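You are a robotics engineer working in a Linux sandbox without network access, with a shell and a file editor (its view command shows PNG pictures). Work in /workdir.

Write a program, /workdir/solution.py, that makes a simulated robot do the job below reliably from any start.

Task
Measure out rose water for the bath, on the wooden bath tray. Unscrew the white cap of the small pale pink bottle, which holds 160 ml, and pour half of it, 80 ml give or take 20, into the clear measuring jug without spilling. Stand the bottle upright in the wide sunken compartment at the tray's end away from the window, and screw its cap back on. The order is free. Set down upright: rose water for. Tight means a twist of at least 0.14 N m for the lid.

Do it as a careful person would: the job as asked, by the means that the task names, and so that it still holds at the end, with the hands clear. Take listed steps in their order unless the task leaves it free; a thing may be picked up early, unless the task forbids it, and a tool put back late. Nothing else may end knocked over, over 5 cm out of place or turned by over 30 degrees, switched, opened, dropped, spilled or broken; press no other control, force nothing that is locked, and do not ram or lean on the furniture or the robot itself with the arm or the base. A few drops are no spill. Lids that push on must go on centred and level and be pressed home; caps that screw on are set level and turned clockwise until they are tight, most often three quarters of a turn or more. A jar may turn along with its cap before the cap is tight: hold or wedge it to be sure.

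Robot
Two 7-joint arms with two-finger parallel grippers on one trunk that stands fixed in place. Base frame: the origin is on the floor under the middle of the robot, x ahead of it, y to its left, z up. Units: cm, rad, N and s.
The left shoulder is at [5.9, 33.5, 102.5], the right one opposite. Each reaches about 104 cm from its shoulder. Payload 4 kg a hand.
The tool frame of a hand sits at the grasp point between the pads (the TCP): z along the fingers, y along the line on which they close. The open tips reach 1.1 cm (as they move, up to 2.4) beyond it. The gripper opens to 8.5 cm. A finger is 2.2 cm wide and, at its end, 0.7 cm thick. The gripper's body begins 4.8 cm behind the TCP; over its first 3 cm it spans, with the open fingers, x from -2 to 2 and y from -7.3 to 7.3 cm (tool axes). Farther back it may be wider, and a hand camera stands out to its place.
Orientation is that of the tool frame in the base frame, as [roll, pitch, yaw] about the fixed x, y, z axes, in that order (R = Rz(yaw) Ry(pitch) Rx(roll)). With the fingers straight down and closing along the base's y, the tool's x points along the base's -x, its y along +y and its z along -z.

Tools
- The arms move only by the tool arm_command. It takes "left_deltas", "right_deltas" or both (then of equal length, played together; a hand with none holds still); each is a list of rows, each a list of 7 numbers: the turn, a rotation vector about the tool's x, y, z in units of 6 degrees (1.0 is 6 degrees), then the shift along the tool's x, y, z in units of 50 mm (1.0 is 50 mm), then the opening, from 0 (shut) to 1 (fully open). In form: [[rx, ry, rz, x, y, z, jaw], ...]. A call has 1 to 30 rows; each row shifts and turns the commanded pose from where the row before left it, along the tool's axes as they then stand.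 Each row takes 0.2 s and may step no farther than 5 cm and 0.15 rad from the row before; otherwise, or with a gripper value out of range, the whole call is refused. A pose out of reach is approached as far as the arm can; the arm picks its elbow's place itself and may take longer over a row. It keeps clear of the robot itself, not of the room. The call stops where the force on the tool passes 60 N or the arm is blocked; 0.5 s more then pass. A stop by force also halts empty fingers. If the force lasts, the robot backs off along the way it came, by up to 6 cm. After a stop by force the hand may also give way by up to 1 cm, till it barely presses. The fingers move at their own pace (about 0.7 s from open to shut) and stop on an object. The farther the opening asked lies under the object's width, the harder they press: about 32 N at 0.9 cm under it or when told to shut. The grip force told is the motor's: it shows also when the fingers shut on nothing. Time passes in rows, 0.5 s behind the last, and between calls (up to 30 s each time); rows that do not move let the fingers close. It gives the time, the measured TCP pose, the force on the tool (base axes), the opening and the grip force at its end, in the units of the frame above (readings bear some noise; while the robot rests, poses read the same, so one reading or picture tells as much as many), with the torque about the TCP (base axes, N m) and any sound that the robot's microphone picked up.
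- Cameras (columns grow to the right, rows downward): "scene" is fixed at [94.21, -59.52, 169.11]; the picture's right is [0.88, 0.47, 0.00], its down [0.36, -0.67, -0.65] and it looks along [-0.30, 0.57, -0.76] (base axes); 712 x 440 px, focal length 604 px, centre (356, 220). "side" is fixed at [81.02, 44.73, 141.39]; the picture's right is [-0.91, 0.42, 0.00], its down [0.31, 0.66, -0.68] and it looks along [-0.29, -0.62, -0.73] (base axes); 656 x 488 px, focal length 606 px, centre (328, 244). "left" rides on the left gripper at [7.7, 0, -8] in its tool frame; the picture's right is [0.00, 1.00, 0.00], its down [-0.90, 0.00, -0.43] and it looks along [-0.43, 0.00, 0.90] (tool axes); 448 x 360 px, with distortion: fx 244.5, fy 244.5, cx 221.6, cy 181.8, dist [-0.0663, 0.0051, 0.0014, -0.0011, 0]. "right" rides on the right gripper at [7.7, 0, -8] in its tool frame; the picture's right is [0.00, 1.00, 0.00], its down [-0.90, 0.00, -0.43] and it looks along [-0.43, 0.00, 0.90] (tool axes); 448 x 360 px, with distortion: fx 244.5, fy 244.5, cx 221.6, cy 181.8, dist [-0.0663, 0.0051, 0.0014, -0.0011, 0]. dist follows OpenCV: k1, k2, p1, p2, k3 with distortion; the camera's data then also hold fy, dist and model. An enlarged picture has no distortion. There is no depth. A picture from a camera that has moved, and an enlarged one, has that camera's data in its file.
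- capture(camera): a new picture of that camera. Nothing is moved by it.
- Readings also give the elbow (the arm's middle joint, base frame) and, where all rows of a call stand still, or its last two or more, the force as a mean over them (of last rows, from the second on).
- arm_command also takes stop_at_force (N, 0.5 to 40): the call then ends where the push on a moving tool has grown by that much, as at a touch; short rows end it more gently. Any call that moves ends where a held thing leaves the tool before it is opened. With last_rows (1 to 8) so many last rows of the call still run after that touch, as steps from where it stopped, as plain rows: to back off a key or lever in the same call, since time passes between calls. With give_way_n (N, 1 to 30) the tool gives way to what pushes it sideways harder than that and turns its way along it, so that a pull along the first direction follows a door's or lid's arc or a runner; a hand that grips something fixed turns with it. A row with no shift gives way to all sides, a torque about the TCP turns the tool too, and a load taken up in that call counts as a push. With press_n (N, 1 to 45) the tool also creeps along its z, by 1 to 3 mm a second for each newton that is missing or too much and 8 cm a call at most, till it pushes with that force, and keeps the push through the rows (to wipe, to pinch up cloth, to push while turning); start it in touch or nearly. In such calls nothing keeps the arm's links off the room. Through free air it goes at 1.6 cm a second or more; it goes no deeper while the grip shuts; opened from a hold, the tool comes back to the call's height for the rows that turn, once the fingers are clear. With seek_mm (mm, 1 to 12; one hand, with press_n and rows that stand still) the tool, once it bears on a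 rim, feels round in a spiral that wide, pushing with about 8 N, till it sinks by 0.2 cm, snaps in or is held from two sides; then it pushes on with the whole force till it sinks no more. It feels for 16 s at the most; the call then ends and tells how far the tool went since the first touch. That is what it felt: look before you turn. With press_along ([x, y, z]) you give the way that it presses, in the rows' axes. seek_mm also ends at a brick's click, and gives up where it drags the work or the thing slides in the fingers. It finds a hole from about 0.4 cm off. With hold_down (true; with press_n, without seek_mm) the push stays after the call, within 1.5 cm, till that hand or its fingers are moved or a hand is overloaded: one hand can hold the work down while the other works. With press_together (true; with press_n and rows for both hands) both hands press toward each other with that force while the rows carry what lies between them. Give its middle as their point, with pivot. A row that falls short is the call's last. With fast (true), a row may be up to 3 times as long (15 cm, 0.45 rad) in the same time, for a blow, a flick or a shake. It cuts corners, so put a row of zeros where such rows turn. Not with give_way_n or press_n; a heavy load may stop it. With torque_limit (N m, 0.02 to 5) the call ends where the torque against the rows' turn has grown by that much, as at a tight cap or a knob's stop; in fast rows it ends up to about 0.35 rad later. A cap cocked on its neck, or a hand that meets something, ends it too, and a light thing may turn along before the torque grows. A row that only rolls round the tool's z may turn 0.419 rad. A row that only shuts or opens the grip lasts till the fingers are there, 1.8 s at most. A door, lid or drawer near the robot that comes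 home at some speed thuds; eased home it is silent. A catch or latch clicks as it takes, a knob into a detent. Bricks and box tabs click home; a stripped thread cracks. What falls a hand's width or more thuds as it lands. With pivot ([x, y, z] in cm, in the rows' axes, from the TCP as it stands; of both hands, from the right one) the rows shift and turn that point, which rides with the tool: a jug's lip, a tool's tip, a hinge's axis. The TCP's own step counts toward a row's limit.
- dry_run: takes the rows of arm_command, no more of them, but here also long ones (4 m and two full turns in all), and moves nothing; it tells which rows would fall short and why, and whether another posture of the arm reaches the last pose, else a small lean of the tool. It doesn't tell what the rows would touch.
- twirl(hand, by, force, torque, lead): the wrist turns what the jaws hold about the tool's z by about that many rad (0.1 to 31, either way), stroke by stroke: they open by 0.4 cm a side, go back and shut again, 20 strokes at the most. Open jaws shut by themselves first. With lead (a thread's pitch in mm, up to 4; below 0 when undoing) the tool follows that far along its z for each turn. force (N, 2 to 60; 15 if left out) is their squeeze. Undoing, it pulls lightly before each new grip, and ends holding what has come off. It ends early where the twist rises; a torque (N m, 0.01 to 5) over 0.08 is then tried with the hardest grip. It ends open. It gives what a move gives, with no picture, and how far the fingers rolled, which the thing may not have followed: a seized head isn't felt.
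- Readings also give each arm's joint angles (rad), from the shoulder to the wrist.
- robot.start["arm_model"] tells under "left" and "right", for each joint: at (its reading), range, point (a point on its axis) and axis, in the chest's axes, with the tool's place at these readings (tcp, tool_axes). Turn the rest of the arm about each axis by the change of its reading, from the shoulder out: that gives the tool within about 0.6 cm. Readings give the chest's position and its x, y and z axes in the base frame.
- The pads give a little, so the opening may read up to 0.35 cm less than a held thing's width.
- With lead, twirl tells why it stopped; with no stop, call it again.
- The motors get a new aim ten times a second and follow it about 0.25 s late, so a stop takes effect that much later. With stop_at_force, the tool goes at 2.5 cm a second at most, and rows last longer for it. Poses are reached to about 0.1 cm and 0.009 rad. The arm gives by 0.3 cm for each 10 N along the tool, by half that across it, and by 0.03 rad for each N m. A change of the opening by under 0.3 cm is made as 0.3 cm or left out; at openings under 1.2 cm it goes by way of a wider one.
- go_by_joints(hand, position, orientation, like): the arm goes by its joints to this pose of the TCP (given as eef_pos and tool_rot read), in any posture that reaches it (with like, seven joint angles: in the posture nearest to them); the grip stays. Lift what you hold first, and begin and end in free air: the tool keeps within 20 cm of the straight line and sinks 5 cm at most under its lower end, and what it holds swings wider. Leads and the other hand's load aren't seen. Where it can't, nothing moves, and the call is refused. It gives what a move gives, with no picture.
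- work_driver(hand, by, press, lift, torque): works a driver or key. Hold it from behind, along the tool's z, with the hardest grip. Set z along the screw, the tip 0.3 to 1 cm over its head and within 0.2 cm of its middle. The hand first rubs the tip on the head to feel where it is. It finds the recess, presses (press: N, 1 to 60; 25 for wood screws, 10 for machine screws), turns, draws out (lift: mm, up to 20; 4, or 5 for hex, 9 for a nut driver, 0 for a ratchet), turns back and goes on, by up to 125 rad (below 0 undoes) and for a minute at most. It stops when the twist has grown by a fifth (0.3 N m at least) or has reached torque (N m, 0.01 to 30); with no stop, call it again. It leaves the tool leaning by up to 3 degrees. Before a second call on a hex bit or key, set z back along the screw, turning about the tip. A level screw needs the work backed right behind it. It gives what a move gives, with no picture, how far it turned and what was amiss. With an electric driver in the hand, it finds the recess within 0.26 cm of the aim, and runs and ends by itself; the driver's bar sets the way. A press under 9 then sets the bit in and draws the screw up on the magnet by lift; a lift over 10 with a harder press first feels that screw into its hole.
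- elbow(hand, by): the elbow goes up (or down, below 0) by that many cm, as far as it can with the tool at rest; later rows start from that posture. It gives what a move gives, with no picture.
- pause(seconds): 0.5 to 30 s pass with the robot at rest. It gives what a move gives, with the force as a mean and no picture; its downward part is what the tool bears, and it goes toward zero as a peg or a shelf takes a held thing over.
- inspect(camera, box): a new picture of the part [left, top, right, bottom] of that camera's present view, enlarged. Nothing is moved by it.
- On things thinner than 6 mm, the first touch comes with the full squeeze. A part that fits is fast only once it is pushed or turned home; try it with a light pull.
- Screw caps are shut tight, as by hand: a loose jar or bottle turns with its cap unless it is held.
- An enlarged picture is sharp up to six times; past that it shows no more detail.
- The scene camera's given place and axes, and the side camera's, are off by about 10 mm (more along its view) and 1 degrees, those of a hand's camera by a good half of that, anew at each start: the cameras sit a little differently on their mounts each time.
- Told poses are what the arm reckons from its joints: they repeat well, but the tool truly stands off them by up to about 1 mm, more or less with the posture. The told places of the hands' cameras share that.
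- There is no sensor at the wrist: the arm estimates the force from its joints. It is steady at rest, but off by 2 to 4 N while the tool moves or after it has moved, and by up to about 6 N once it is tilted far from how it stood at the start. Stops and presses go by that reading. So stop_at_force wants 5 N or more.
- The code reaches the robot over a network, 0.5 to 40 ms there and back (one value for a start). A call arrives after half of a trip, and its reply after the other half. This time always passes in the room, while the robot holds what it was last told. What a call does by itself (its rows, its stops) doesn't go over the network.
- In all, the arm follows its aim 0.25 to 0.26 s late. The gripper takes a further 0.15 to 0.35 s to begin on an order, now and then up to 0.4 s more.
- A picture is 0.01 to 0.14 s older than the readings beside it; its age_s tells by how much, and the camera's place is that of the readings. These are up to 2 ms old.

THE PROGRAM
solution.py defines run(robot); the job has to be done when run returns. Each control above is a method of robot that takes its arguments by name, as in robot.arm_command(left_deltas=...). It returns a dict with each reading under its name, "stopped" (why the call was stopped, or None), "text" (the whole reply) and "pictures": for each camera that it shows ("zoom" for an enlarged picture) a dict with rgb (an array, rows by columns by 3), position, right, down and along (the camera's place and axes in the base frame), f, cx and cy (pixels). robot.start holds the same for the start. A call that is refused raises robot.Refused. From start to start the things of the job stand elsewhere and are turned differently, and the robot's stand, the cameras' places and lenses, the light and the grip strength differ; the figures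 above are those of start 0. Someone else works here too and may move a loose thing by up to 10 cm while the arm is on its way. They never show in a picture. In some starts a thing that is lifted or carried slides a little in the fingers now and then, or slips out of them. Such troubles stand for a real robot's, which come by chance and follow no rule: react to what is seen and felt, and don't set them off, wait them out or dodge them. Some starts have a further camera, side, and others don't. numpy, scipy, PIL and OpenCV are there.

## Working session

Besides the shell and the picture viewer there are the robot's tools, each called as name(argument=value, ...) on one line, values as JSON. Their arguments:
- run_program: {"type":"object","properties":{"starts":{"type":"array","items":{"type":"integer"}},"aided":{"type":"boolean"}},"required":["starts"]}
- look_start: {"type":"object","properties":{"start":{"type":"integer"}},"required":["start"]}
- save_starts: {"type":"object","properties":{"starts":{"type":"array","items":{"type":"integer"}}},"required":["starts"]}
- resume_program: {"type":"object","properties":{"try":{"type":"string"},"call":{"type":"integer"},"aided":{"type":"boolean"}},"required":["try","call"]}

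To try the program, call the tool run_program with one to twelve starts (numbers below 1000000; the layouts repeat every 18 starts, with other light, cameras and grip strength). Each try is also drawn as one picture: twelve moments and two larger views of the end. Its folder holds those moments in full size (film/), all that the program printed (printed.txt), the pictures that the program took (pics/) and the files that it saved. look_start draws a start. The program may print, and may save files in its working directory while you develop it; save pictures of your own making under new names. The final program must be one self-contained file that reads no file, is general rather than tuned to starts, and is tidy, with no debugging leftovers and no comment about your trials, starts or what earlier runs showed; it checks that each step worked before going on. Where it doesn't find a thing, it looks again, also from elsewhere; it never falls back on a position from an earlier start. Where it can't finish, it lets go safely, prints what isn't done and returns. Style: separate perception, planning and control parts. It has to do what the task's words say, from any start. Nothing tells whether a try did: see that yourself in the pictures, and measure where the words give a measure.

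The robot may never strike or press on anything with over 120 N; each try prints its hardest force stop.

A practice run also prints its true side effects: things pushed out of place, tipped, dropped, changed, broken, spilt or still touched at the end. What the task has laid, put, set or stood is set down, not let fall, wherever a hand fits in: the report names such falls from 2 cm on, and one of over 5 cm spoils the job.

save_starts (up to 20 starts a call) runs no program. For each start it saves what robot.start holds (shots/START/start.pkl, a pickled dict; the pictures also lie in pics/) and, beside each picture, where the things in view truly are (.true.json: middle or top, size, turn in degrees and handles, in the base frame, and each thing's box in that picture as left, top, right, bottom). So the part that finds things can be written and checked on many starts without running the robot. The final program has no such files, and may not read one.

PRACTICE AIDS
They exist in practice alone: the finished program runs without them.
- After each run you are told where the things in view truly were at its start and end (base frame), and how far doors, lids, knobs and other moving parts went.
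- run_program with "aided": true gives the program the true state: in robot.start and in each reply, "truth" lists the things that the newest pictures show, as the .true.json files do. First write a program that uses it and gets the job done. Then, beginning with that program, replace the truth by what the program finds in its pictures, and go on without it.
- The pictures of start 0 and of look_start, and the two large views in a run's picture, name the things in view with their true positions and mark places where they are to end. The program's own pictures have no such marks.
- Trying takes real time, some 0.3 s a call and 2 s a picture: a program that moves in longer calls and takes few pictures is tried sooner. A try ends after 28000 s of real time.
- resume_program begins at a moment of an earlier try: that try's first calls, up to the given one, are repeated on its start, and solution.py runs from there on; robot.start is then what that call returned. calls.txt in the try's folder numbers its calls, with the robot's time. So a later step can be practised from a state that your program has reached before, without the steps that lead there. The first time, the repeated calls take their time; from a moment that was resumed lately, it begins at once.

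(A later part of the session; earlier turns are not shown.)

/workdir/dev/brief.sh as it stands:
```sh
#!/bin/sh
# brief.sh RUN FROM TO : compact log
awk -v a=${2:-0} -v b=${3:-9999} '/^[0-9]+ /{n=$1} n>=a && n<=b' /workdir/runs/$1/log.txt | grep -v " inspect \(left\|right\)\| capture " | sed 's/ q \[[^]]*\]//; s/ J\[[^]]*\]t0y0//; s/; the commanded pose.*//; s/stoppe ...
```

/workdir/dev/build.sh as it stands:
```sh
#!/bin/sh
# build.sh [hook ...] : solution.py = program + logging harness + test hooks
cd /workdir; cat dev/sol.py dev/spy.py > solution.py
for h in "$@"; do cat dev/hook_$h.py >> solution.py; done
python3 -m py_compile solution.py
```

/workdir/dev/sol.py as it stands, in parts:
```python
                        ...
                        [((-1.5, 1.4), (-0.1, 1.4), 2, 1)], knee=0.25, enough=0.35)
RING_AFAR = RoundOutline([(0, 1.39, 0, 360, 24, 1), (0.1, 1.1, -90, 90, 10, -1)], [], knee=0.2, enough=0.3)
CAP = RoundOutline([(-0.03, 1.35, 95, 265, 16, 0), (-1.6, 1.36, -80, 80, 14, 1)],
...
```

```bash
cd /workdir; python3 dev/events.py '016_*'; dev/brief.sh 016_start8 22 300 200 | sed 's/ F \[[^]]*\]//; s/measure_out>//' | grep -v "swing>swing"
```

```text
22 t45.8 stand_at>carry>lift_to>bring right [81.0, -3.85, 68.32] w 4.74  B[81.1, -3.8, 68.1]t1y-6 L[81.2, -3.8, 75.0]t1y-6 
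    search CAP [81.1  -4.   75.74] off [ 0.13 -0.08  0.02] score 0.60  0.1s
HOOK drag
24 t47.1 stand_at>carry>grip>stay right [81.01, -3.83, 68.39] w 5.25  B[81.1, -3.8, 66.2]t0y-7 L[81.1, -3.8, 73.1]t0y-7 
25 t48.7 stand_at>carry>grip>stay right [81.01, -3.87, 68.38] w 4.74  B[81.1, -3.8, 66.2]t0y-7 L[81.1, -3.8, 73.1]t0y-7 
26 t52.8 stand_at>carry>bring right [67.54, 1.06, 68.36] w 4.64  B[68.1, 1.4, 66.2]t18y-15 L[66.2, 0.5, 72.8]t18y-15 
    search CAP [66.25  0.38 73.57] off [-1.44 -0.48 -2.2 ] score 0.52  0.1s
    search SWUNG [-0.16 -0.02  5.37  0.31] off [-0.16 -0.02 -0.63  0.31] score 0.70  0.4s
29 t55.5 stand_at>set_down>lower>bring right [67.92, 0.8, 70.48] w 4.64  B[67.9, 0.8, 68.2]t1y-14 L[67.8, 0.9, 75.2]t1y-14 
    search CAP [67.67  0.68 75.99] off [-0.08 -0.15  0.14] score 0.77  0.1s
31 t56.4 stand_at>set_down>lower>bring right [67.92, 0.96, 70.29] w 4.64  B[67.9, 1.0, 68.0]t1y-14 L[67.8, 1.1, 75.0]t1y-14 
32 t61.3 stand_at>set_down>lower>feel_toward right [68.02, 0.9, 66.67] w 4.61  B[68.0, 0.9, 64.4]t1y-14 L[68.0, 1.0, 71.4]t1y-14 ["stop 22 (right hand): the force on the tool chang
    search CAP [67.82  0.76 72.23] off [ 0.04 -0.03  0.05] score 0.76  0.1s
34 t62.8 stand_at>set_down>grip>stay right [67.89, 0.89, 66.66] w 6.69  B[68.0, 0.8, 64.4]t0y-14 L[68.0, 0.8, 71.3]t0y-14 
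35 t64.1 stand_at>set_down>stay right [67.89, 0.89, 66.66] w 6.69  B[68.0, 0.8, 64.4]t0y-14 L[68.0, 0.8, 71.3]t0y-14 
    search CAP [67.78  0.52 72.2 ] off [-0.04 -0.24  0.19] score 0.81  0.2s
37 t65.6 stand_at>set_down>close>move right [67.77, 0.52, 64.73] w 6.69  B[68.0, 0.8, 64.4]t0y-14 L[68.0, 0.8, 71.3]t0y-14 
38 t67.6 stand_at>set_down>close>grip>stay right [67.79, 0.54, 64.79] w 4.61  B[68.0, 0.7, 64.4]t0y-15 L[68.1, 0.7, 71.4]t0y-15 
    search CAP [67.97  0.48 72.08] off [ 0.19 -0.04  0.07] score 0.62  0.1s
40 t68.5 tip>move right [67.79, 0.54, 64.79] w 4.61  B[68.0, 0.7, 64.4]t0y-15 L[68.1, 0.7, 71.4]t0y-15 
    search CAP [67.97  0.48 72.07] off [-0. -0. -0.] score 0.62  0.1s
42 t71.0 unscrew>take_off>find_top>move left [65.41, 1.9, 84.14] w 5.82  B[68.0, 0.7, 64.4]t1y-15 L[68.0, 0.6, 71.4]t1y-15 
43 t72.5 unscrew>take_off>find_top>move left [67.93, 0.42, 76.05] w 5.82  B[68.0, 0.7, 64.4]t1y-15 L[68.0, 0.6, 71.4]t1y-15 
    search CAP [67.52  0.24 72.37] off [-0.45 -0.24  0.3 ] score 0.69  0.3s
45 t76.2 unscrew>take_off>find_top>move left [67.89, 0.51, 76.05] w 5.82  B[68.0, 0.7, 64.4]t1y-15 L[68.0, 0.6, 71.4]t1y-15 
46 t79.6 unscrew>take_off>find_top>move left [68.01, 0.46, 76.01] w 5.82  B[68.0, 0.7, 64.4]t1y-15 L[68.0, 0.6, 71.4]t1y-15 
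    search CAP [68.13  0.72 72.11] off [0.16 0.24 0.04] score 0.76  0.3s
48 t81.3 unscrew>take_off>move left [67.9, 0.56, 72.93] w 5.82  B[68.0, 0.7, 64.4]t1y-15 L[68.0, 0.6, 71.4]t1y-15 
49 t82.8 unscrew>take_off>grip>stay left [67.91, 0.54, 72.98] w 2.72  B[68.0, 0.7, 64.4]t1y-15 L[68.0, 0.6, 71.4]t1y-15 
    keys {'stopped': 'it has come off its thread and is still held', 'time': 107.1, 'fingers rolled': -5.061, 'strokes': 3, 'pictures': {}}
50 t107.1 unscrew>take_off>twirl left [67.82, 0.53, 73.77] w 2.72  B[67.9, 0.7, 64.4]t0y-15 L[67.9, 0.5, 72.2]t1y-85 ['fingers rolled: -5.061', 'strokes: 3', 'stopped: it has come
51 t108.6 unscrew>take_off>shift left [67.75, 0.63, 78.81] w 2.72  B[67.9, 0.7, 64.4]t0y-15 L[67.8, 0.6, 77.2]t1y-85 
    search RING [68.05  0.6  69.94] off [ 0.08  0.12 -0.03] score 0.70  0.2s
53 t110.9 unscrew>move left [61.14, 11.41, 88.1] w 2.72  B[67.9, 0.7, 64.4]t0y-15 L[61.2, 11.4, 86.5]t1y-85 
54 t111.6 tip>move right [67.71, 0.51, 64.83] w 4.61  B[67.9, 0.7, 64.4]t1y-15 L[61.2, 11.4, 86.5]t1y-85 
55 t114.8 pour>swing left [72.83, 20.69, 94.12] w 2.72  B[67.9, 0.7, 64.4]t1y-15 L[73.2, 20.0, 92.8]t30y-114 
56 t115.8 pour>lift_to>bring right [67.81, 0.64, 66.74] w 4.61  B[68.0, 0.8, 66.3]t0y-15 L[73.2, 20.0, 92.8]t30y-114 
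    search RING [68.08  0.65 71.92] off [ 0.06  0.06 -0.  ] score 0.72  0.2s
58 t119.5 pour>lift_to>bring right [67.69, 0.6, 80.75] w 4.61  B[67.9, 0.8, 80.4]t0y-15 L[73.2, 20.0, 92.8]t30y-114 
59 t121.8 pour right [82.69, -2.67, 79.87] w 4.61  B[82.9, -2.5, 79.5]t1y-25 L[73.2, 20.0, 92.8]t30y-114 
    search RING [83.09 -2.68 84.96] off [ 0.08  0.02 -0.1 ] score 0.55  0.2s
    search JUG [79.84  6.62 58.92] off [-0.02  0.86  0.03] score 0.65  0.1s
HOOK jug
62 t124.2 pour>bring right [67.29, 0.8, 80.97] w 4.61  B[67.5, 1.0, 80.6]t0y-15 L[73.2, 20.0, 92.8]t30y-114 
63 t127.9 pour>set_down>lower>bring right [67.48, 0.81, 68.59] w 4.61  B[67.7, 1.0, 68.2]t1y-15 L[73.2, 20.0, 92.8]t30y-114 
    search RING [67.78  0.89 73.75] off [-0.11  0.03  0.07] score 0.70  0.2s
65 t128.8 pour>set_down>lower>bring right [67.48, 0.81, 68.58] w 4.61  B[67.7, 1.0, 68.2]t0y-15 L[73.2, 20.0, 92.8]t30y-114 
66 t133.8 pour>set_down>lower>feel_toward right [67.52, 0.74, 64.81] w 4.61  B[67.7, 0.9, 64.4]t0y-15 L[73.2, 20.0, 92.8]t30y-114 ["stop 23 (right hand): the force on t
    search RING [67.83  0.81 69.95] off [ 0.08  0.04 -0.02] score 0.72  0.2s
68 t135.3 pour>set_down>grip>stay right [67.43, 0.66, 64.79] w 6.66  B[67.6, 0.8, 64.4]t0y-15 L[73.2, 20.0, 92.8]t30y-114 
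69 t136.7 pour>set_down>stay right [67.43, 0.66, 64.8] w 6.66  B[67.6, 0.8, 64.4]t0y-15 L[73.2, 20.0, 92.8]t30y-114 
    search RING [67.74  0.77 69.97] off [-0.09 -0.04  0.07] score 0.70  0.2s
71 t137.6 pour>set_down>close>move right [67.65, 0.84, 64.65] w 6.66  B[67.6, 0.8, 64.4]t0y-15 L[73.2, 20.0, 92.8]t30y-114 
72 t139.4 pour>set_down>close>grip>stay right [67.7, 0.86, 64.68] w 4.61  B[67.6, 0.8, 64.4]t0y-15 L[73.2, 20.0, 92.8]t30y-114 
    search RING [67.72  0.7  69.99] off [-0.02 -0.06  0.09] score 0.68  0.2s
74 t140.9 pour>find_anew>let_go>grip>stay right [67.7, 0.85, 64.68] w 6.66  B[67.6, 0.8, 64.4]t0y-15 L[73.2, 20.0, 92.8]t30y-114 
75 t142.8 pour>find_anew>let_go>shift right [57.29, -5.25, 64.77] w 6.66  B[67.6, 0.8, 64.4]t0y-15 L[73.2, 20.0, 92.8]t30y-114 
76 t144.8 pour>find_anew>find_things>move right [59.5, -10.48, 74.69] w 6.66  B[67.6, 0.8, 64.4]t0y-15 L[73.2, 20.0, 92.8]t30y-114 
    search JUG [79.76  5.73 58.89] off [-0.18  4.89  0.19] score 0.60  0.5s
    search RING_AFAR [67.58  0.73 70.13] off [-10.36  -0.11  -0.67] score 0.79  0.6s
87 t179.0 pour>take>approach>move right [57.33, -5.15, 66.3] w 6.66  B[67.6, 0.8, 64.4]t0y-15 L[73.2, 20.0, 92.8]t30y-114 
    search RING [68.97  1.57 69.58] off [ 1.39  0.84 -0.32] score 0.59  0.3s
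89 t180.6 pour>take>approach>move right [63.87, -1.38, 65.11] w 6.66  B[67.6, 0.8, 64.4]t0y-15 L[73.2, 20.0, 92.8]t30y-114 
    search RING [67.79  0.8  69.97] off [-1.18 -0.77  0.07] score 0.70  0.3s
91 t182.1 pour>take>approach>move right [67.72, 0.83, 64.63] w 6.66  B[67.6, 0.8, 64.4]t0y-15 L[73.2, 20.0, 92.8]t30y-114 
    search RING [67.71  0.75 69.97] off [-0.08 -0.05  0.06] score 0.70  0.2s
93 t183.0 pour>take>close>move right [67.73, 0.79, 64.66] w 6.66  B[67.6, 0.8, 64.4]t0y-15 L[73.2, 20.0, 92.8]t30y-114 
94 t184.8 pour>take>close>grip>stay right [67.75, 0.76, 64.67] w 4.61  B[67.7, 0.8, 64.4]t0y-16 L[73.2, 20.0, 92.8]t30y-114 
    search RING [67.83  0.69 69.94] off [ 0.13 -0.07  0.04] score 0.72  0.2s
96 t185.9 pour>swing left [72.83, 20.7, 94.13] w 2.72  B[67.7, 0.8, 64.4]t0y-16 L[73.2, 20.0, 92.8]t30y-114 
97 t186.8 pour>lift_to>bring right [67.74, 0.7, 66.66] w 4.61  B[67.7, 0.7, 66.4]t1y-16 L[73.2, 20.0, 92.8]t30y-114 
    search RING [67.89  0.64 71.91] off [ 0.14 -0.03 -0.02] score 0.72  0.2s
99 t190.5 pour>lift_to>bring right [67.71, 0.6, 80.76] w 4.61  B[67.6, 0.6, 80.5]t1y-16 L[73.1, 19.9, 92.8]t30y-114 
100 t192.6 pour right [82.73, -2.6, 79.71] w 4.61  B[82.7, -2.6, 79.4]t0y-26 L[73.1, 19.9, 92.8]t30y-114 
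    search RING [82.85 -2.69 84.92] off [-0.12  0.03 -0.04] score 0.57  0.2s
    search JUG [79.7   6.78 59.2 ] off [-0.06  1.05  0.31] score 0.64  0.1s
103 t199.5 pour>tip_out right [82.67, -2.58, 74.39] w 4.61  B[82.7, -2.8, 74.3]t83y12 L[73.1, 19.9, 92.8]t30y-114 
104 t205.0 pour>tip_out right [82.75, -2.64, 74.14] w 4.61  B[82.8, -2.9, 74.1]t83y13 L[73.1, 19.9, 92.8]t30y-114 
105 t210.3 pour>tip_out right [82.77, -2.64, 79.87] w 4.61  B[82.7, -2.6, 79.6]t0y-26 L[73.1, 19.9, 92.8]t30y-114 
    search RING [82.94 -2.72 85.08] off [ 0.07  0.02 -0.01] score 0.57  0.1s
107 t213.4 pour>bring right [67.66, 0.76, 80.82] w 4.61  B[67.6, 0.8, 80.5]t1y-16 L[73.1, 19.9, 92.8]t30y-114 
108 t217.6 pour>set_down>lower>bring right [67.67, 1.01, 68.55] w 4.61  B[67.6, 1.0, 68.3]t1y-16 L[73.1, 19.9, 92.8]t30y-114 
    search RING [67.8   0.94 73.8 ] off [ 0.02 -0.05  0.05] score 0.71  0.2s
110 t218.5 pour>set_down>lower>bring right [67.49, 0.87, 68.4] w 4.61  B[67.4, 0.9, 68.1]t1y-16 L[73.1, 19.9, 92.8]t30y-114 
111 t223.5 pour>set_down>lower>feel_toward right [67.53, 0.9, 64.68] w 4.61  B[67.5, 0.9, 64.4]t0y-16 L[73.1, 19.9, 92.8]t30y-114 ["stop 22 (right hand): the force on th
    search RING [67.55  0.74 70.02] off [-0.14 -0.1   0.08] score 0.70  0.2s
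113 t224.8 pour>set_down>grip>stay right [67.53, 0.9, 64.67] w 6.66  B[67.4, 0.9, 64.4]t0y-16 L[73.1, 19.9, 92.8]t30y-114 
114 t226.1 pour>set_down>stay right [67.53, 0.9, 64.68] w 6.66  B[67.4, 0.9, 64.4]t0y-16 L[73.1, 19.9, 92.8]t30y-114 
    search RING [67.55  0.86 69.97] off [-0.01  0.13  0.06] score 0.72  0.2s
116 t227.1 pour>set_down>close>move right [67.48, 0.72, 64.67] w 6.66  B[67.4, 0.9, 64.4]t0y-16 L[73.1, 19.9, 92.8]t30y-114 
117 t229.0 pour>set_down>close>grip>stay right [67.47, 0.84, 64.72] w 4.61  B[67.5, 0.9, 64.4]t0y-16 L[73.1, 19.9, 92.8]t30y-114 
    search RING [67.65  0.79 69.94] off [ 0.11 -0.07  0.04] score 0.68  0.1s
    level 7.100000000000005 109 ml
120 t230.0 pour>swing left [72.77, 20.66, 94.13] w 2.72  B[67.5, 0.9, 64.4]t0y-16 L[73.1, 19.9, 92.8]t30y-114 
121 t230.9 pour>lift_to>bring right [67.48, 0.74, 66.64] w 4.61  B[67.5, 0.8, 66.3]t0y-16 L[73.1, 19.9, 92.8]t30y-114 
    search RING [67.64  0.71 71.89] off [-0.01  0.02  0.03] score 0.71  0.1s
123 t234.8 pour>lift_to>bring right [67.61, 0.85, 80.73] w 4.61  B[67.6, 0.9, 80.4]t0y-16 L[73.1, 19.9, 92.8]t30y-114 
124 t236.9 pour right [82.65, -2.61, 79.61] w 4.61  B[82.7, -2.6, 79.3]t0y-26 L[73.1, 19.9, 92.8]t30y-114 
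    search RING [83.15 -2.57 84.6 ] off [ 0.34  0.1  -0.27] score 0.55  0.2s
    search JUG [79.69  6.78 58.89] off [-0.08  1.05  0.  ] score 0.66  0.1s
127 t243.7 pour>tip_out right [82.23, -2.56, 74.29] w 4.61  B[82.4, -2.8, 74.3]t85y14 L[73.1, 19.9, 92.8]t30y-114 
128 t249.3 pour>tip_out right [82.24, -2.58, 74.26] w 4.61  B[82.4, -2.8, 74.2]t84y14 L[73.1, 19.9, 92.8]t30y-114 
129 t254.7 pour>tip_out right [82.45, -2.73, 80.08] w 4.61  B[82.5, -2.7, 79.8]t0y-26 L[73.1, 19.9, 92.8]t30y-114 
    search RING [82.62 -2.78 85.28] off [-0.35 -0.06  0.22] score 0.60  0.1s
131 t257.2 pour>bring right [67.48, 0.85, 80.79] w 4.61  B[67.5, 0.9, 80.5]t1y-16 L[73.1, 19.9, 92.8]t30y-114 
132 t260.7 pour>set_down>lower>bring right [67.72, 0.78, 68.48] w 4.61  B[67.7, 0.8, 68.2]t0y-16 L[73.1, 19.9, 92.8]t30y-114 
    search RING [67.89  0.77 73.7 ] off [0.02 0.02 0.02] score 0.72  0.2s
134 t261.6 pour>set_down>lower>bring right [67.55, 0.81, 68.47] w 4.61  B[67.5, 0.8, 68.2]t0y-16 L[73.1, 19.9, 92.8]t30y-114 
135 t266.6 pour>set_down>lower>feel_toward right [67.57, 0.79, 64.72] w 4.61  B[67.6, 0.8, 64.4]t0y-16 L[73.1, 19.9, 92.8]t30y-114 ["stop 22 (right hand): the force on 
    search RING [67.7   0.77 69.95] off [-0.07 -0.03  0.01] score 0.70  0.1s
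137 t268.1 pour>set_down>grip>stay right [67.57, 0.79, 64.72] w 6.66  B[67.6, 0.8, 64.4]t0y-16 L[73.1, 19.9, 92.8]t30y-114 
138 t269.4 pour>set_down>stay right [67.56, 0.8, 64.72] w 6.66  B[67.6, 0.8, 64.4]t0y-16 L[73.1, 19.9, 92.8]t30y-114 
    search RING [67.62  0.71 69.99] off [-0.08 -0.07  0.09] score 0.69  0.2s
140 t270.3 pour>set_down>close>move right [67.61, 0.69, 64.71] w 6.66  B[67.6, 0.8, 64.4]t0y-16 L[73.1, 19.9, 92.8]t30y-114 
141 t272.1 pour>set_down>close>grip>stay right [67.63, 0.67, 64.72] w 4.61  B[67.7, 0.7, 64.4]t1y-16 L[73.1, 19.9, 92.8]t30y-114 
    search RING [67.82  0.57 69.99] off [ 0.2  -0.13  0.09] score 0.69  0.2s
    level 6.400000000000004 98 ml
144 t273.1 pour>swing left [72.77, 20.66, 94.13] w 2.72  B[67.7, 0.7, 64.4]t1y-16 L[73.1, 19.9, 92.8]t30y-114 
145 t274.1 pour>lift_to>bring right [67.56, 0.72, 66.61] w 4.61  B[67.6, 0.8, 66.3]t1y-16 L[73.1, 19.9, 92.8]t30y-114 
    search RING [67.8   0.72 71.85] off [ 0.03  0.16 -0.04] score 0.72  0.1s
147 t277.8 pour>lift_to>bring right [67.49, 0.63, 80.82] w 4.61  B[67.5, 0.7, 80.5]t1y-16 L[73.1, 19.9, 92.8]t30y-114 
148 t280.6 pour right [82.55, -2.64, 79.76] w 4.61  B[82.6, -2.6, 79.5]t1y-26 L[73.1, 19.9, 92.8]t30y-114 
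    search RING [82.88 -2.76 84.92] off [ 0.05 -0.15 -0.08] score 0.57  0.2s
    search JUG [79.69  6.9  59.17] off [-0.08  1.16  0.28] score 0.65  0.1s
151 t288.2 pour>tip_out right [82.61, -2.69, 74.09] w 4.61  B[82.7, -2.9, 74.1]t85y15 L[73.1, 19.9, 92.8]t30y-114 
152 t293.7 pour>tip_out right [82.56, -2.6, 74.16] w 4.61  B[82.7, -2.8, 74.1]t86y15 L[73.1, 19.9, 92.8]t30y-114 
153 t299.1 pour>tip_out right [82.63, -2.51, 79.83] w 4.61  B[82.6, -2.5, 79.6]t1y-26 L[73.1, 19.9, 92.8]t30y-114 
    search RING [82.94 -2.64 85.02] off [0.05 0.04 0.04] score 0.57  0.2s
155 t301.4 pour>bring right [67.3, 0.79, 80.84] w 4.61  B[67.3, 0.8, 80.6]t1y-16 L[73.1, 19.9, 92.8]t30y-114 
156 t304.9 pour>set_down>lower>bring right [67.45, 0.94, 68.45] w 4.61  B[67.5, 1.0, 68.2]t0y-16 L[73.1, 19.9, 92.8]t30y-114 
    search RING [67.63  0.93 73.71] off [-0.24  0.08  0.06] score 0.72  0.2s
158 t305.8 pour>set_down>lower>bring right [67.73, 0.79, 68.44] w 4.61  B[67.7, 0.8, 68.2]t1y-16 L[73.1, 19.9, 92.8]t30y-114 
159 t310.8 pour>set_down>lower>feel_toward right [67.84, 0.85, 64.71] w 4.61  B[67.9, 0.9, 64.4]t1y-16 L[73.1, 19.9, 92.8]t30y-114 ["stop 22 (right hand): the force on t
    search RING [68.06  0.85 69.9 ] off [ 0.11  0.   -0.07] score 0.71  0.2s
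161 t312.1 pour>set_down>grip>stay right [67.75, 0.82, 64.7] w 6.66  B[67.7, 0.9, 64.4]t0y-16 L[73.1, 19.9, 92.8]t30y-114 
162 t313.4 pour>set_down>stay right [67.75, 0.82, 64.7] w 6.66  B[67.7, 0.9, 64.4]t0y-16 L[73.1, 19.9, 92.8]t30y-114 
    search RING [67.77  0.79 69.99] off [-0.29 -0.06  0.09] score 0.69  0.2s
164 t314.3 pour>set_down>close>move right [67.75, 0.82, 64.7] w 6.66  B[67.7, 0.9, 64.4]t0y-16 L[73.1, 19.9, 92.8]t30y-114 
165 t316.1 pour>set_down>close>grip>stay right [67.73, 0.85, 64.7] w 4.61  B[67.7, 0.9, 64.4]t0y-16 L[73.1, 19.9, 92.8]t30y-115 
    search RING [67.86  0.81 69.96] off [0.09 0.02 0.05] score 0.68  0.2s
    level 5.900000000000004 90 ml
168 t317.0 tip>move right [67.73, 0.85, 64.7] w 4.61  B[67.7, 0.9, 64.4]t0y-16 L[73.1, 19.9, 92.8]t30y-115 
169 t321.5 screw_on>swing left [60.9, 11.75, 88.05] w 2.72  B[67.7, 0.9, 64.4]t0y-16 L[61.0, 11.8, 86.5]t1y-86 
    search RING [67.87  0.81 69.95] off [ 0.01  0.01 -0.  ] score 0.68  0.2s
171 t323.8 screw_on>set_on_neck>move left [67.67, 0.76, 78.72] w 2.72  B[67.7, 0.9, 64.4]t0y-16 L[67.7, 0.8, 77.1]t1y-86 
172 t324.9 screw_on>set_on_neck>move left [67.63, 0.76, 75.85] w 2.72  B[67.7, 0.9, 64.4]t0y-16 L[67.7, 0.7, 74.2]t1y-86 
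173 t328.1 screw_on>set_on_neck>feel_toward left [67.76, 0.74, 74.22] w 2.72  B[67.8, 0.9, 64.4]t0y-16 L[67.8, 0.7, 72.6]t1y-86 ["stop 13 (left hand): the force on the tool changed b
174 t334.6 screw_on>set_on_neck>stay left [67.93, 0.98, 73.26] w 2.72  B[67.8, 1.0, 64.4]t1y-16 L[67.9, 1.0, 71.7]t1y-86 ['the left tool went since the first touch: [0.14, 0.27, -0.
175 t335.9 screw_on>set_on_neck>grip>stay left [67.92, 0.98, 73.25] w 4.83  B[67.8, 1.0, 64.4]t1y-16 L[67.9, 1.0, 71.7]t1y-86 
176 t336.6 screw_on>set_on_neck>shift left [67.93, 0.98, 73.26] w 4.83  B[67.8, 1.0, 64.4]t1y-16 L[67.9, 1.0, 71.7]t1y-86 
    keys {'stopped': 'the twist at the wrist rose to the torque asked for', 'time': 356.6, 'fingers rolled': 4.747, 'strokes': 3, 'pictures': {}}
177 t356.6 screw_on>twirl left [67.96, 0.96, 73.02] w 4.13  B[67.8, 1.0, 64.4]t1y-16 L[67.9, 1.0, 71.4]t1y4 ['fingers rolled: 4.747', 'strokes: 3', 'stopped: the twist at the wris
HOOK redo
178 t357.7 screw_on>let_go>grip>stay left [67.96, 0.96, 73.02] w 4.83  B[67.8, 1.0, 64.4]t1y-16 L[67.9, 1.0, 71.4]t1y4 
179 t359.2 screw_on>let_go>shift left [67.95, 0.99, 78.03] w 4.8  B[67.8, 1.0, 64.4]t1y-16 L[67.9, 1.0, 71.4]t1y4 
    search CAP [67.92  0.84 72.03] off [ 0.05  0.03 -0.02] score 0.58  0.2s
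181 t362.1 screw_on>take_off>find_top>move left [65.24, 2.19, 84.03] w 5.82  B[67.8, 1.0, 64.4]t1y-16 L[67.9, 1.0, 71.4]t1y4 
182 t363.6 screw_on>take_off>find_top>move left [67.86, 0.85, 75.98] w 5.79  B[67.8, 1.0, 64.4]t1y-16 L[67.9, 1.0, 71.4]t1y4 
    search CAP [67.45  0.59 72.36] off [-0.47 -0.25  0.32] score 0.63  0.4s
184 t367.5 screw_on>take_off>find_top>move left [67.95, 0.88, 75.98] w 5.79  B[67.8, 1.0, 64.4]t1y-16 L[67.9, 1.0, 71.4]t1y4 
185 t370.8 screw_on>take_off>find_top>move left [67.95, 0.96, 75.95] w 5.79  B[67.8, 1.0, 64.4]t1y-16 L[67.9, 1.0, 71.4]t1y4 
    search CAP [68.08  1.   72.05] off [0.16 0.16 0.01] score 0.77  0.4s
187 t372.6 screw_on>take_off>move left [67.81, 0.75, 72.87] w 5.79  B[67.8, 1.0, 64.4]t1y-16 L[67.9, 1.0, 71.4]t1y4 
188 t373.9 screw_on>take_off>grip>stay left [67.78, 0.84, 72.93] w 2.69  B[67.8, 0.9, 64.4]t1y-16 L[67.9, 0.9, 71.4]t1y4 
    keys {'stopped': 'it has come off its thread and is still held', 'time': 395.3, 'fingers rolled': -4.887, 'strokes': 3, 'pictures': {}}
189 t395.3 screw_on>take_off>twirl left [67.9, 0.84, 73.73] w 2.72  B[67.8, 1.0, 64.4]t1y-16 L[67.9, 0.9, 72.2]t1y-76 ['fingers rolled: -4.887', 'strokes: 3', 'stopped: it has come
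190 t396.8 screw_on>take_off>shift left [67.89, 0.8, 78.76] w 2.69  B[67.8, 1.0, 64.4]t1y-16 L[67.8, 0.9, 77.2]t1y-76 
    search RING [68.03  0.89 69.94] off [ 0.17  0.09 -0.02] score 0.68  0.2s
    search RING [68.04  0.9  69.94] off [ 0.18  0.09 -0.02] score 0.68  0.2s
193 t397.9 screw_on>set_on_neck>move left [67.98, 0.88, 78.79] w 2.69  B[67.8, 1.0, 64.4]t1y-16 L[67.9, 1.0, 77.2]t1y-76 
194 t399.2 screw_on>set_on_neck>move left [67.86, 0.77, 75.65] w 2.69  B[67.8, 1.0, 64.4]t1y-16 L[67.8, 0.9, 74.1]t1y-76 
195 t402.9 screw_on>set_on_neck>feel_toward left [67.88, 0.84, 73.2] w 2.69  B[67.8, 1.0, 64.4]t0y-16 L[67.8, 0.9, 71.7]t0y-76 ["stop 16 (left hand): the force on the tool changed 
196 t404.2 screw_on>set_on_neck>grip>stay left [67.87, 0.83, 73.21] w 4.8  B[67.8, 1.0, 64.4]t0y-16 L[67.8, 0.9, 71.7]t0y-76 
197 t404.9 screw_on>set_on_neck>shift left [67.88, 0.83, 73.21] w 4.8  B[67.8, 1.0, 64.4]t0y-16 L[67.8, 0.9, 71.7]t0y-76 
    keys {'stopped': 'the twist at the wrist rose to the torque asked for', 'time': 424.6, 'fingers rolled': 4.747, 'strokes': 3, 'pictures': {}}
198 t424.6 screw_on>twirl left [67.85, 1.01, 73.01] w 4.13  B[67.8, 1.0, 64.4]t0y-16 L[67.8, 0.9, 71.4]t0y13 ['fingers rolled: 4.747', 'strokes: 3', 'stopped: the twist at the wris
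199 t425.7 screw_on>let_go>grip>stay left [67.85, 1.01, 73.01] w 4.8  B[67.8, 1.0, 64.4]t0y-16 L[67.8, 0.9, 71.4]t0y13 
200 t427.2 screw_on>let_go>shift left [67.79, 1.01, 78.02] w 4.8  B[67.8, 1.0, 64.4]t0y-16 L[67.8, 0.9, 71.4]t0y13 
    search CAP [67.77  0.74 72.06] off [-0.27 -0.16  0.02] score 0.58  0.1s
202 t429.7 screw_on>move left [60.91, 11.75, 88.07] w 4.8  B[67.8, 1.0, 64.4]t0y-16 L[67.8, 0.9, 71.4]t0y13 
203 t430.4 tip>move right [67.81, 0.89, 64.71] w 4.61  B[67.8, 1.0, 64.4]t0y-16 L[67.8, 0.9, 71.4]t0y13 
204 t431.5 release_bottle>let_go>grip>stay right [67.81, 0.89, 64.71] w 6.66  B[67.8, 1.0, 64.4]t0y-16 L[67.8, 1.0, 71.3]t0y13 
205 t433.4 release_bottle>let_go>shift right [57.32, -5.12, 64.75] w 6.66  B[67.8, 1.0, 64.4]t0y-16 L[67.8, 1.0, 71.3]t0y13 
    search CAP [67.85  0.97 72.09] off [0.08 0.23 0.08] score 0.68  0.2s
207 t435.2 release_bottle>shift right [57.26, -5.18, 74.71] w 6.66  B[67.8, 1.0, 64.4]t0y-16 L[67.8, 1.0, 71.3]t0y13 
PRINT Done.Traceback (most recent call last):
  File "/workdir/dev/events.py", line 11, in <module>
    if 'fingers rolled' in l: rolled.append(re.search(r'rolled: (-?[\d.]+)',l)[1][:4])
                                            ~~~~~~~~~~~~~~~~~~~~~~~~~~~~~~~~~~^^^
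TypeError: 'NoneType' object is not subscriptable
```

```bash
cd /workdir; python3 /tmp/t5.py '016_*'
```

```text
016_start1:002 True [0.04 0.67 0.3  0.05 0.64 0.26 0.05 0.59 0.27]
016_start1:087 False [0.01 0.64 0.26 0.01 0.67 0.21 0.02 0.68 0.19]
016_start8:002 True [0.13 0.69 0.3  0.13 0.65 0.24 0.13 0.64 0.27]
016_start8:078 False [0.09 0.79 0.24 0.08 0.79 0.2  0.08 0.77 0.18]
```

```bash
cd /workdir; sed -i "s/if 'fingers rolled' in l:/if 'fingers rolled: ' in l:/" dev/events.py; sed -i '/if name == "twirl": dlog/d' dev/spy.py; sed -i 's/\[\], knee=0.2, enough=0.3)/[], knee=0.2, enough=0.35)/' dev/sol.py; python3 dev/events.py '016_*'; dev/build.sh
```

```text
016_start1 192 calls ml ['161', '102', '91'] rolled ['-4.8', '6.99', '4.01', '-5.0', '4.76']
      22 nd_at>carry>lift_to>bring slide [ 0.   0.2 -2. ] tilt 0>0
      114 measure_out>pour>tip_out slide [-0.1 -0.1 -0.6] tilt 0>2
      141 pour>set_down>lower>bring slide [-0.2 -0.1 -0.7] tilt 0>2
      154 screw_on>swing cap slide 1.6>1.3 tilt 2
      156 screw_on>set_on_neck>move cap slide 1.3>1.0 tilt 2
016_start8 207 calls ml ['162', '109', '98', '90'] rolled ['-5.0', '4.74', '-4.8', '4.74']
      26 stand_at>carry>bring slide [0.5 0.3 0. ] tilt 0>18
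      29 d_at>set_down>lower>bring slide [-0.6 -0.3 -0.1] tilt 18>1
      174 press/seek
```

run_program(starts=[20,21,22,23,24,25,26,27,28,29,30,31], aided=true)

```text
start 20: the program ran to its end; ended at 201 s after 93 calls; force stops 0; side effects: none; picture: runs/017_start20/film.png
truly, at the start (base frame, cm): rose water bottle middle [77.6, -5.1, 66.2], turned -40.0 degrees; measuring jug middle [81.2, 6.0, 64.6], turned 0.0 degrees; bath tray's end compartment top [68.0, 1.0, 57.0], turned -90.0 degrees; lid middle [77.6, -5.1, 73.1], turned -40.0 degrees
truly, at the end (base frame, cm): rose water bottle middle [67.6, 0.5, 64.4], turned -45.0 degrees; measuring jug middle [81.2, 6.0, 64.6], turned 0.0 degrees; bath tray's end compartment top [68.0, 1.0, 57.0], turned -90.0 degrees; lid middle [67.6, 0.5, 71.3], turned -25.0 degrees; strawberry middle [92.4, -2.4, 60.3], turned 70.0 degrees; bunch of grapes middle [93.8, 1.7, 60.9], turned -80.0 degrees; cheese slice middle [94.5, -6.2, 60.6], turned -78.0 degrees; cheese slice middle [94.5, -6.1, 60.2], turned -83.0 degrees; snack plate middle [94.8, -1.2, 59.8], turned -90.0 degrees; strawberry middle [97.0, -1.4, 60.3], turned -78.0 degrees
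truly, parts that move: wire book rest turns from 0 (shut) to 35 (open) degrees: -0 at the start, -0 to -0 on the way, -0 at the end
Done.

start 21: the program ran to its end; ended at 209 s after 94 calls; force stops 0; side effects: none; picture: runs/017_start21/film.png
truly, at the start (base frame, cm): rose water bottle middle [83.5, -5.3, 66.2], turned 2.0 degrees; measuring jug middle [86.2, 6.0, 64.6], turned 0.0 degrees; bath tray's end compartment top [73.0, 1.0, 57.0], turned -90.0 degrees
truly, at the end (base frame, cm): rose water bottle middle [72.3, 5.7, 64.4], turned 2.0 degrees; measuring jug middle [86.2, 6.0, 64.6], turned 0.0 degrees; bath tray's end compartment top [73.0, 1.0, 57.0], turned -90.0 degrees; lid middle [72.3, 5.7, 71.3], turned 21.0 degrees; strawberry middle [97.4, -2.4, 60.3], turned 70.0 degrees; bunch of grapes middle [98.8, 1.7, 60.9], turned -80.0 degrees; cheese slice middle [99.5, -6.2, 60.6], turned -78.0 degrees; cheese slice middle [99.5, -6.1, 60.2], turned -83.0 degrees; snack plate middle [99.8, -1.2, 59.8], turned -90.0 degrees; strawberry middle [102.0, -1.4, 60.3], turned -78.0 degrees
truly, parts that move: wire book rest turns from 0 (shut) to 35 (open) degrees: -0 at the start, -0 to -0 on the way, -0 at the end
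Done.

start 22: the program ran to its end; ended at 202 s after 93 calls; force stops 0; side effects: none; picture: runs/017_start22/film.png
truly, at the start (base frame, cm): rose water bottle middle [74.6, 0.2, 66.2], turned -70.0 degrees; measuring jug middle [76.2, 11.0, 64.6], turned 0.0 degrees; bath tray's end compartment top [63.0, 6.0, 57.0], turned -90.0 degrees; lid middle [74.6, 0.2, 73.1], turned -70.0 degrees
truly, at the end (base frame, cm): rose water bottle middle [62.6, 6.0, 64.4], turned -75.0 degrees; measuring jug middle [76.2, 11.0, 64.6], turned 0.0 degrees; bath tray's end compartment top [63.0, 6.0, 57.0], turned -90.0 degrees; lid middle [62.6, 6.0, 71.3], turned -35.0 degrees; strawberry middle [87.4, 2.6, 60.3], turned 70.0 degrees; bunch of grapes middle [88.8, 6.7, 60.9], turned -80.0 degrees; cheese slice middle [89.5, -1.2, 60.6], turned -78.0 degrees; cheese slice middle [89.5, -1.1, 60.2], turned -83.0 degrees; snack plate middle [89.8, 3.8, 59.8], turned -90.0 degrees; strawberry middle [92.0, 3.6, 60.3], turned -78.0 degrees
truly, parts that move: wire book rest turns from 0 (shut) to 35 (open) degrees: -0 at the start, -0 to -0 on the way, -0 at the end
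Done.

start 23: the program ran to its end; ended at 202 s after 93 calls; force stops 0; side effects: none; picture: runs/017_start23/film.png
truly, at the start (base frame, cm): rose water bottle middle [84.1, -4.4, 66.2], turned 107.0 degrees; measuring jug middle [86.2, 6.0, 64.6], turned 0.0 degrees; bath tray's end compartment top [73.0, 1.0, 57.0], turned -90.0 degrees; lid middle [84.1, -4.4, 73.1], turned 107.0 degrees
truly, at the end (base frame, cm): rose water bottle middle [72.5, 5.6, 64.4], turned 106.0 degrees; measuring jug middle [86.2, 6.0, 64.6], turned 0.0 degrees; bath tray's end compartment top [73.0, 1.0, 57.0], turned -90.0 degrees; lid middle [72.5, 5.6, 71.3], turned 127.0 degrees; strawberry middle [97.4, -2.4, 60.3], turned 70.0 degrees; bunch of grapes middle [98.8, 1.7, 60.9], turned -80.0 degrees; cheese slice middle [99.5, -6.3, 60.6], turned -78.0 degrees; cheese slice middle [99.5, -6.1, 60.2], turned -83.0 degrees; snack plate middle [99.8, -1.2, 59.8], turned -90.0 degrees; strawberry middle [102.0, -1.4, 60.3], turned -78.0 degrees
truly, parts that move: wire book rest turns from 0 (shut) to 35 (open) degrees: -0 at the start, -0 to -0 on the way, -0 at the end
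Done.

start 24: the program ran to its end; ended at 201 s after 93 calls; force stops 0; side effects: none; picture: runs/017_start24/film.png
truly, at the start (base frame, cm): rose water bottle middle [76.8, -7.0, 66.2], turned 140.0 degrees; measuring jug middle [81.2, 6.0, 64.6], turned 0.0 degrees; bath tray's end compartment top [68.0, 1.0, 57.0], turned -90.0 degrees; lid middle [76.8, -7.0, 73.1], turned 140.0 degrees
truly, at the end (base frame, cm): rose water bottle middle [67.5, 0.6, 64.4], turned 135.0 degrees; measuring jug middle [81.2, 6.0, 64.6], turned 0.0 degrees; bath tray's end compartment top [68.0, 1.0, 57.0], turned -90.0 degrees; lid middle [67.5, 0.6, 71.3], turned 145.0 degrees; strawberry middle [92.4, -2.4, 60.3], turned 70.0 degrees; bunch of grapes middle [93.8, 1.7, 60.9], turned -80.0 degrees; cheese slice middle [94.5, -6.2, 60.6], turned -78.0 degrees; cheese slice middle [94.5, -6.1, 60.2], turned -83.0 degrees; snack plate middle [94.8, -1.2, 59.8], turned -90.0 degrees; strawberry middle [97.0, -1.4, 60.3], turned -78.0 degrees
truly, parts that move: wire book rest turns from 0 (shut) to 35 (open) degrees: -0 at the start, -0 to -0 on the way, -0 at the end
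Done.

start 25: the program ran to its end; ended at 201 s after 93 calls; force stops 0; side effects: none; picture: runs/017_start25/film.png
truly, at the start (base frame, cm): rose water bottle middle [75.6, -5.9, 66.2], turned 15.0 degrees; measuring jug middle [81.2, 6.0, 64.6], turned 0.0 degrees; bath tray's end compartment top [68.0, 1.0, 57.0], turned -90.0 degrees; lid middle [75.6, -5.9, 73.1], turned 15.0 degrees
truly, at the end (base frame, cm): rose water bottle middle [67.4, 0.9, 64.4], turned 15.0 degrees; measuring jug middle [81.2, 6.0, 64.6], turned 0.0 degrees; bath tray's end compartment top [68.0, 1.0, 57.0], turned -90.0 degrees; lid middle [67.4, 0.9, 71.3], turned 27.0 degrees; strawberry middle [92.4, -2.4, 60.3], turned 70.0 degrees; bunch of grapes middle [93.8, 1.7, 60.9], turned -80.0 degrees; cheese slice middle [94.5, -6.3, 60.6], turned -78.0 degrees; cheese slice middle [94.5, -6.1, 60.2], turned -83.0 degrees; snack plate middle [94.8, -1.2, 59.8], turned -90.0 degrees; strawberry middle [97.0, -1.4, 60.3], turned -78.0 degrees
truly, parts that move: wire book rest turns from 0 (shut) to 35 (open) degrees: -0 at the start, -0 to -0 on the way, -0 at the end
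Done.

start 26: the program ran to its end; ended at 215 s after 103 calls; force stops 0; side effects: none; picture: runs/017_start26/film.png
truly, at the start (base frame, cm): rose water bottle middle [81.0, -3.7, 66.2], turned -6.0 degrees; measuring jug middle [81.2, 6.0, 64.6], turned 0.0 degrees; bath tray's end compartment top [68.0, 1.0, 57.0], turned -90.0 degrees; lid middle [81.0, -3.7, 73.1], turned -6.0 degrees
truly, at the end (base frame, cm): rose water bottle middle [68.0, 1.0, 64.4], turned -16.0 degrees; measuring jug middle [81.2, 6.0, 64.6], turned 0.0 degrees; bath tray's end compartment top [68.0, 1.0, 57.0], turned -90.0 degrees; lid middle [68.0, 1.0, 71.3], turned 0.0 degrees; strawberry middle [92.4, -2.4, 60.3], turned 70.0 degrees; bunch of grapes middle [93.8, 1.7, 60.9], turned -80.0 degrees; cheese slice middle [94.5, -6.2, 60.6], turned -78.0 degrees; cheese slice middle [94.5, -6.1, 60.2], turned -83.0 degrees; snack plate middle [94.8, -1.2, 59.8], turned -90.0 degrees; strawberry middle [97.0, -1.4, 60.3], turned -78.0 degrees
truly, parts that move: wire book rest turns from 0 (shut) to 35 (open) degrees: -0 at the start, -0 to -0 on the way, -0 at the end
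Done.

start 27: the program ran to its end; ended at 202 s after 93 calls; force stops 0; side effects: none; picture: runs/017_start27/film.png
truly, at the start (base frame, cm): rose water bottle middle [85.6, -10.2, 66.2], turned -80.0 degrees; measuring jug middle [86.2, 1.0, 64.6], turned 0.0 degrees; bath tray's end compartment top [73.0, -4.0, 57.0], turned -90.0 degrees; lid middle [85.6, -10.2, 73.1], turned -80.0 degrees
truly, at the end (base frame, cm): rose water bottle middle [72.5, 0.7, 64.4], turned -78.0 degrees; measuring jug middle [86.2, 1.0, 64.6], turned 0.0 degrees; bath tray's end compartment top [73.0, -4.0, 57.0], turned -90.0 degrees; lid middle [72.5, 0.7, 71.3], turned -70.0 degrees; strawberry middle [97.4, -7.4, 60.3], turned 70.0 degrees; bunch of grapes middle [98.8, -3.3, 60.9], turned -80.0 degrees; cheese slice middle [99.5, -11.2, 60.6], turned -78.0 degrees; cheese slice middle [99.5, -11.1, 60.2], turned -83.0 degrees; snack plate middle [99.8, -6.2, 59.8], turned -90.0 degrees; strawberry middle [102.0, -6.4, 60.3], turned -78.0 degrees
truly, parts that move: wire book rest turns from 0 (shut) to 35 (open) degrees: -0 at the start, -0 to -0 on the way, -0 at the end
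Done.

start 28: the program ran to its end; ended at 197 s after 93 calls; force stops 0; side effects: none; picture: runs/017_start28/film.png
truly, at the start (base frame, cm): rose water bottle middle [85.0, -7.0, 66.2], turned 46.0 degrees; measuring jug middle [86.2, 6.0, 64.6], turned 0.0 degrees; bath tray's end compartment top [73.0, 1.0, 57.0], turned -90.0 degrees; lid middle [85.0, -7.0, 73.1], turned 46.0 degrees
truly, at the end (base frame, cm): rose water bottle middle [72.4, 5.9, 64.4], turned 45.0 degrees; measuring jug middle [86.2, 6.0, 64.6], turned 0.0 degrees; bath tray's end compartment top [73.0, 1.0, 57.0], turned -90.0 degrees; lid middle [72.4, 5.9, 71.3], turned 55.0 degrees; strawberry middle [97.4, -2.4, 60.3], turned 70.0 degrees; bunch of grapes middle [98.8, 1.7, 60.9], turned -80.0 degrees; cheese slice middle [99.5, -6.2, 60.6], turned -78.0 degrees; cheese slice middle [99.5, -6.1, 60.2], turned -83.0 degrees; snack plate middle [99.8, -1.2, 59.8], turned -90.0 degrees; strawberry middle [102.0, -1.4, 60.3], turned -78.0 degrees
truly, parts that move: wire book rest turns from 0 (shut) to 35 (open) degrees: -0 at the start, -0 to -0 on the way, -0 at the end
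Done.

start 29: the program ran to its end; ended at 200 s after 93 calls; force stops 0; side effects: none; picture: runs/017_start29/film.png
truly, at the start (base frame, cm): rose water bottle middle [80.3, -11.3, 66.2], turned -16.0 degrees; measuring jug middle [81.2, 1.0, 64.6], turned 0.0 degrees; bath tray's end compartment top [68.0, -4.0, 57.0], turned -90.0 degrees; lid middle [80.3, -11.3, 73.1], turned -16.0 degrees
truly, at the end (base frame, cm): rose water bottle middle [68.5, -2.6, 64.4], turned -15.0 degrees; measuring jug middle [81.2, 1.0, 64.6], turned 0.0 degrees; bath tray's end compartment top [68.0, -4.0, 57.0], turned -90.0 degrees; lid middle [68.5, -2.6, 71.3], turned -6.0 degrees; strawberry middle [92.4, -7.4, 60.3], turned 70.0 degrees; bunch of grapes middle [93.8, -3.3, 60.9], turned -80.0 degrees; cheese slice middle [94.5, -11.3, 60.6], turned -78.0 degrees; cheese slice middle [94.5, -11.1, 60.2], turned -83.0 degrees; snack plate middle [94.8, -6.2, 59.8], turned -90.0 degrees; strawberry middle [97.0, -6.4, 60.3], turned -78.0 degrees; chocolate bar middle [100.5, -7.3, 60.4], turned -101.0 degrees
truly, parts that move: wire book rest turns from 0 (shut) to 35 (open) degrees: -0 at the start, -0 to -0 on the way, -0 at the end
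Done.

start 30: the program ran to its end; ended at 232 s after 112 calls; force stops 0; side effects: none; picture: runs/017_start30/film.png
truly, at the start (base frame, cm): rose water bottle middle [79.5, -10.2, 66.2], turned -162.0 degrees; measuring jug middle [81.2, 1.0, 64.6], turned 0.0 degrees; bath tray's end compartment top [68.0, -4.0, 57.0], turned -90.0 degrees; lid middle [79.5, -10.2, 73.1], turned -162.0 degrees
truly, at the end (base frame, cm): rose water bottle middle [67.6, -3.1, 64.4], turned -165.0 degrees; measuring jug middle [81.2, 1.0, 64.6], turned 0.0 degrees; bath tray's end compartment top [68.0, -4.0, 57.0], turned -90.0 degrees; lid middle [67.6, -3.1, 71.3], turned -152.0 degrees; strawberry middle [92.4, -7.4, 60.3], turned 70.0 degrees; bunch of grapes middle [93.8, -3.3, 60.9], turned -80.0 degrees; cheese slice middle [94.5, -11.3, 60.6], turned -78.0 degrees; cheese slice middle [94.5, -11.1, 60.2], turned -83.0 degrees; snack plate middle [94.8, -6.2, 59.8], turned -90.0 degrees; strawberry middle [97.0, -6.4, 60.3], turned -78.0 degrees
truly, parts that move: wire book rest turns from 0 (shut) to 35 (open) degrees: -0 at the start, -0 to -0 on the way, -0 at the end
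Done.

start 31: the program ran to its end; ended at 202 s after 93 calls; force stops 0; side effects: none; picture: runs/017_start31/film.png
truly, at the start (base frame, cm): rose water bottle middle [80.6, -6.3, 66.2], turned -102.0 degrees; measuring jug middle [86.2, 6.0, 64.6], turned 0.0 degrees; bath tray's end compartment top [73.0, 1.0, 57.0], turned -90.0 degrees; lid middle [80.7, -6.3, 73.2], turned -102.0 degrees
truly, at the end (base frame, cm): rose water bottle middle [72.7, 5.8, 64.4], turned -106.0 degrees; measuring jug middle [86.2, 6.0, 64.6], turned 0.0 degrees; bath tray's end compartment top [73.0, 1.0, 57.0], turned -90.0 degrees; lid middle [72.7, 5.8, 71.3], turned -85.0 degrees; strawberry middle [97.4, -2.4, 60.3], turned 70.0 degrees; bunch of grapes middle [98.8, 1.7, 60.9], turned -80.0 degrees; cheese slice middle [99.5, -6.2, 60.6], turned -78.0 degrees; cheese slice middle [99.5, -6.1, 60.2], turned -83.0 degrees; snack plate middle [99.8, -1.2, 59.8], turned -90.0 degrees; strawberry middle [102.0, -1.4, 60.3], turned -78.0 degrees
truly, parts that move: wire book rest turns from 0 (shut) to 35 (open) degrees: -0 at the start, -0 to -0 on the way, -0 at the end
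Done.
```

```bash
cd /workdir; python3 dev/events.py '017_*'
```

```text
017_start20 93 calls ml ['162', '81'] rolled ['-5.0', '4.74']
017_start21 94 calls ml ['163', '82'] rolled ['-5.0', '4.74']
      82 press/seek
017_start22 93 calls ml ['162', '82'] rolled ['-5.4', '4.74']
017_start23 93 calls ml ['162', '82'] rolled ['-5.0', '4.76']
      79 screw_on>set_on_neck>move cap slide 1.5>1.1 tilt 0
017_start24 93 calls ml ['162', '83'] rolled ['-4.8', '4.74']
017_start25 93 calls ml ['162', '81'] rolled ['-5.0', '4.74']
      56 measure_out>pour slide [-0.1 -0.1 -0.6] tilt 0>1
      61 measure_out>pour>tip_out slide [-0.1 -0.  -0.6] tilt 1>1
017_start26 103 calls ml ['162', '84'] rolled ['-5.0', '4.74']
      22 nd_at>carry>lift_to>bring slide [-0.1 -0.  -1.9] tilt 0>1
      71 measure_out>pour>tip_out slide [-0.1 -0.  -0.6] tilt 0>1
017_start27 93 calls ml ['163', '83'] rolled ['-4.8', '4.74']
      76 tip>move slide [-0.1 -0.   0. ] tilt 0>4
      89 tip>move slide [-0. -0. -0.] tilt 4>0
017_start28 93 calls ml ['162', '83'] rolled ['-4.8', '4.74']
017_start29 93 calls ml ['161', '82'] rolled ['-4.8', '4.76']
      61 measure_out>pour>tip_out slide [-0.3 -0.  -0.5] tilt 0>3
017_start30 112 calls ml ['162', '82'] rolled ['-4.8', '4.76']
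      52 measure_out>pour>swing cap slide 1.7>1.5 tilt 31
      55 re_out>pour>lift_to>bring slide [-0.1 -0.  -0.6] tilt 0>3
      58 measure_out>pour>bring slide [-0.1 -0.1 -0.5] tilt 3>3
      100 press/seek
017_start31 93 calls ml ['161', '81'] rolled ['-5.0', '4.74']
```

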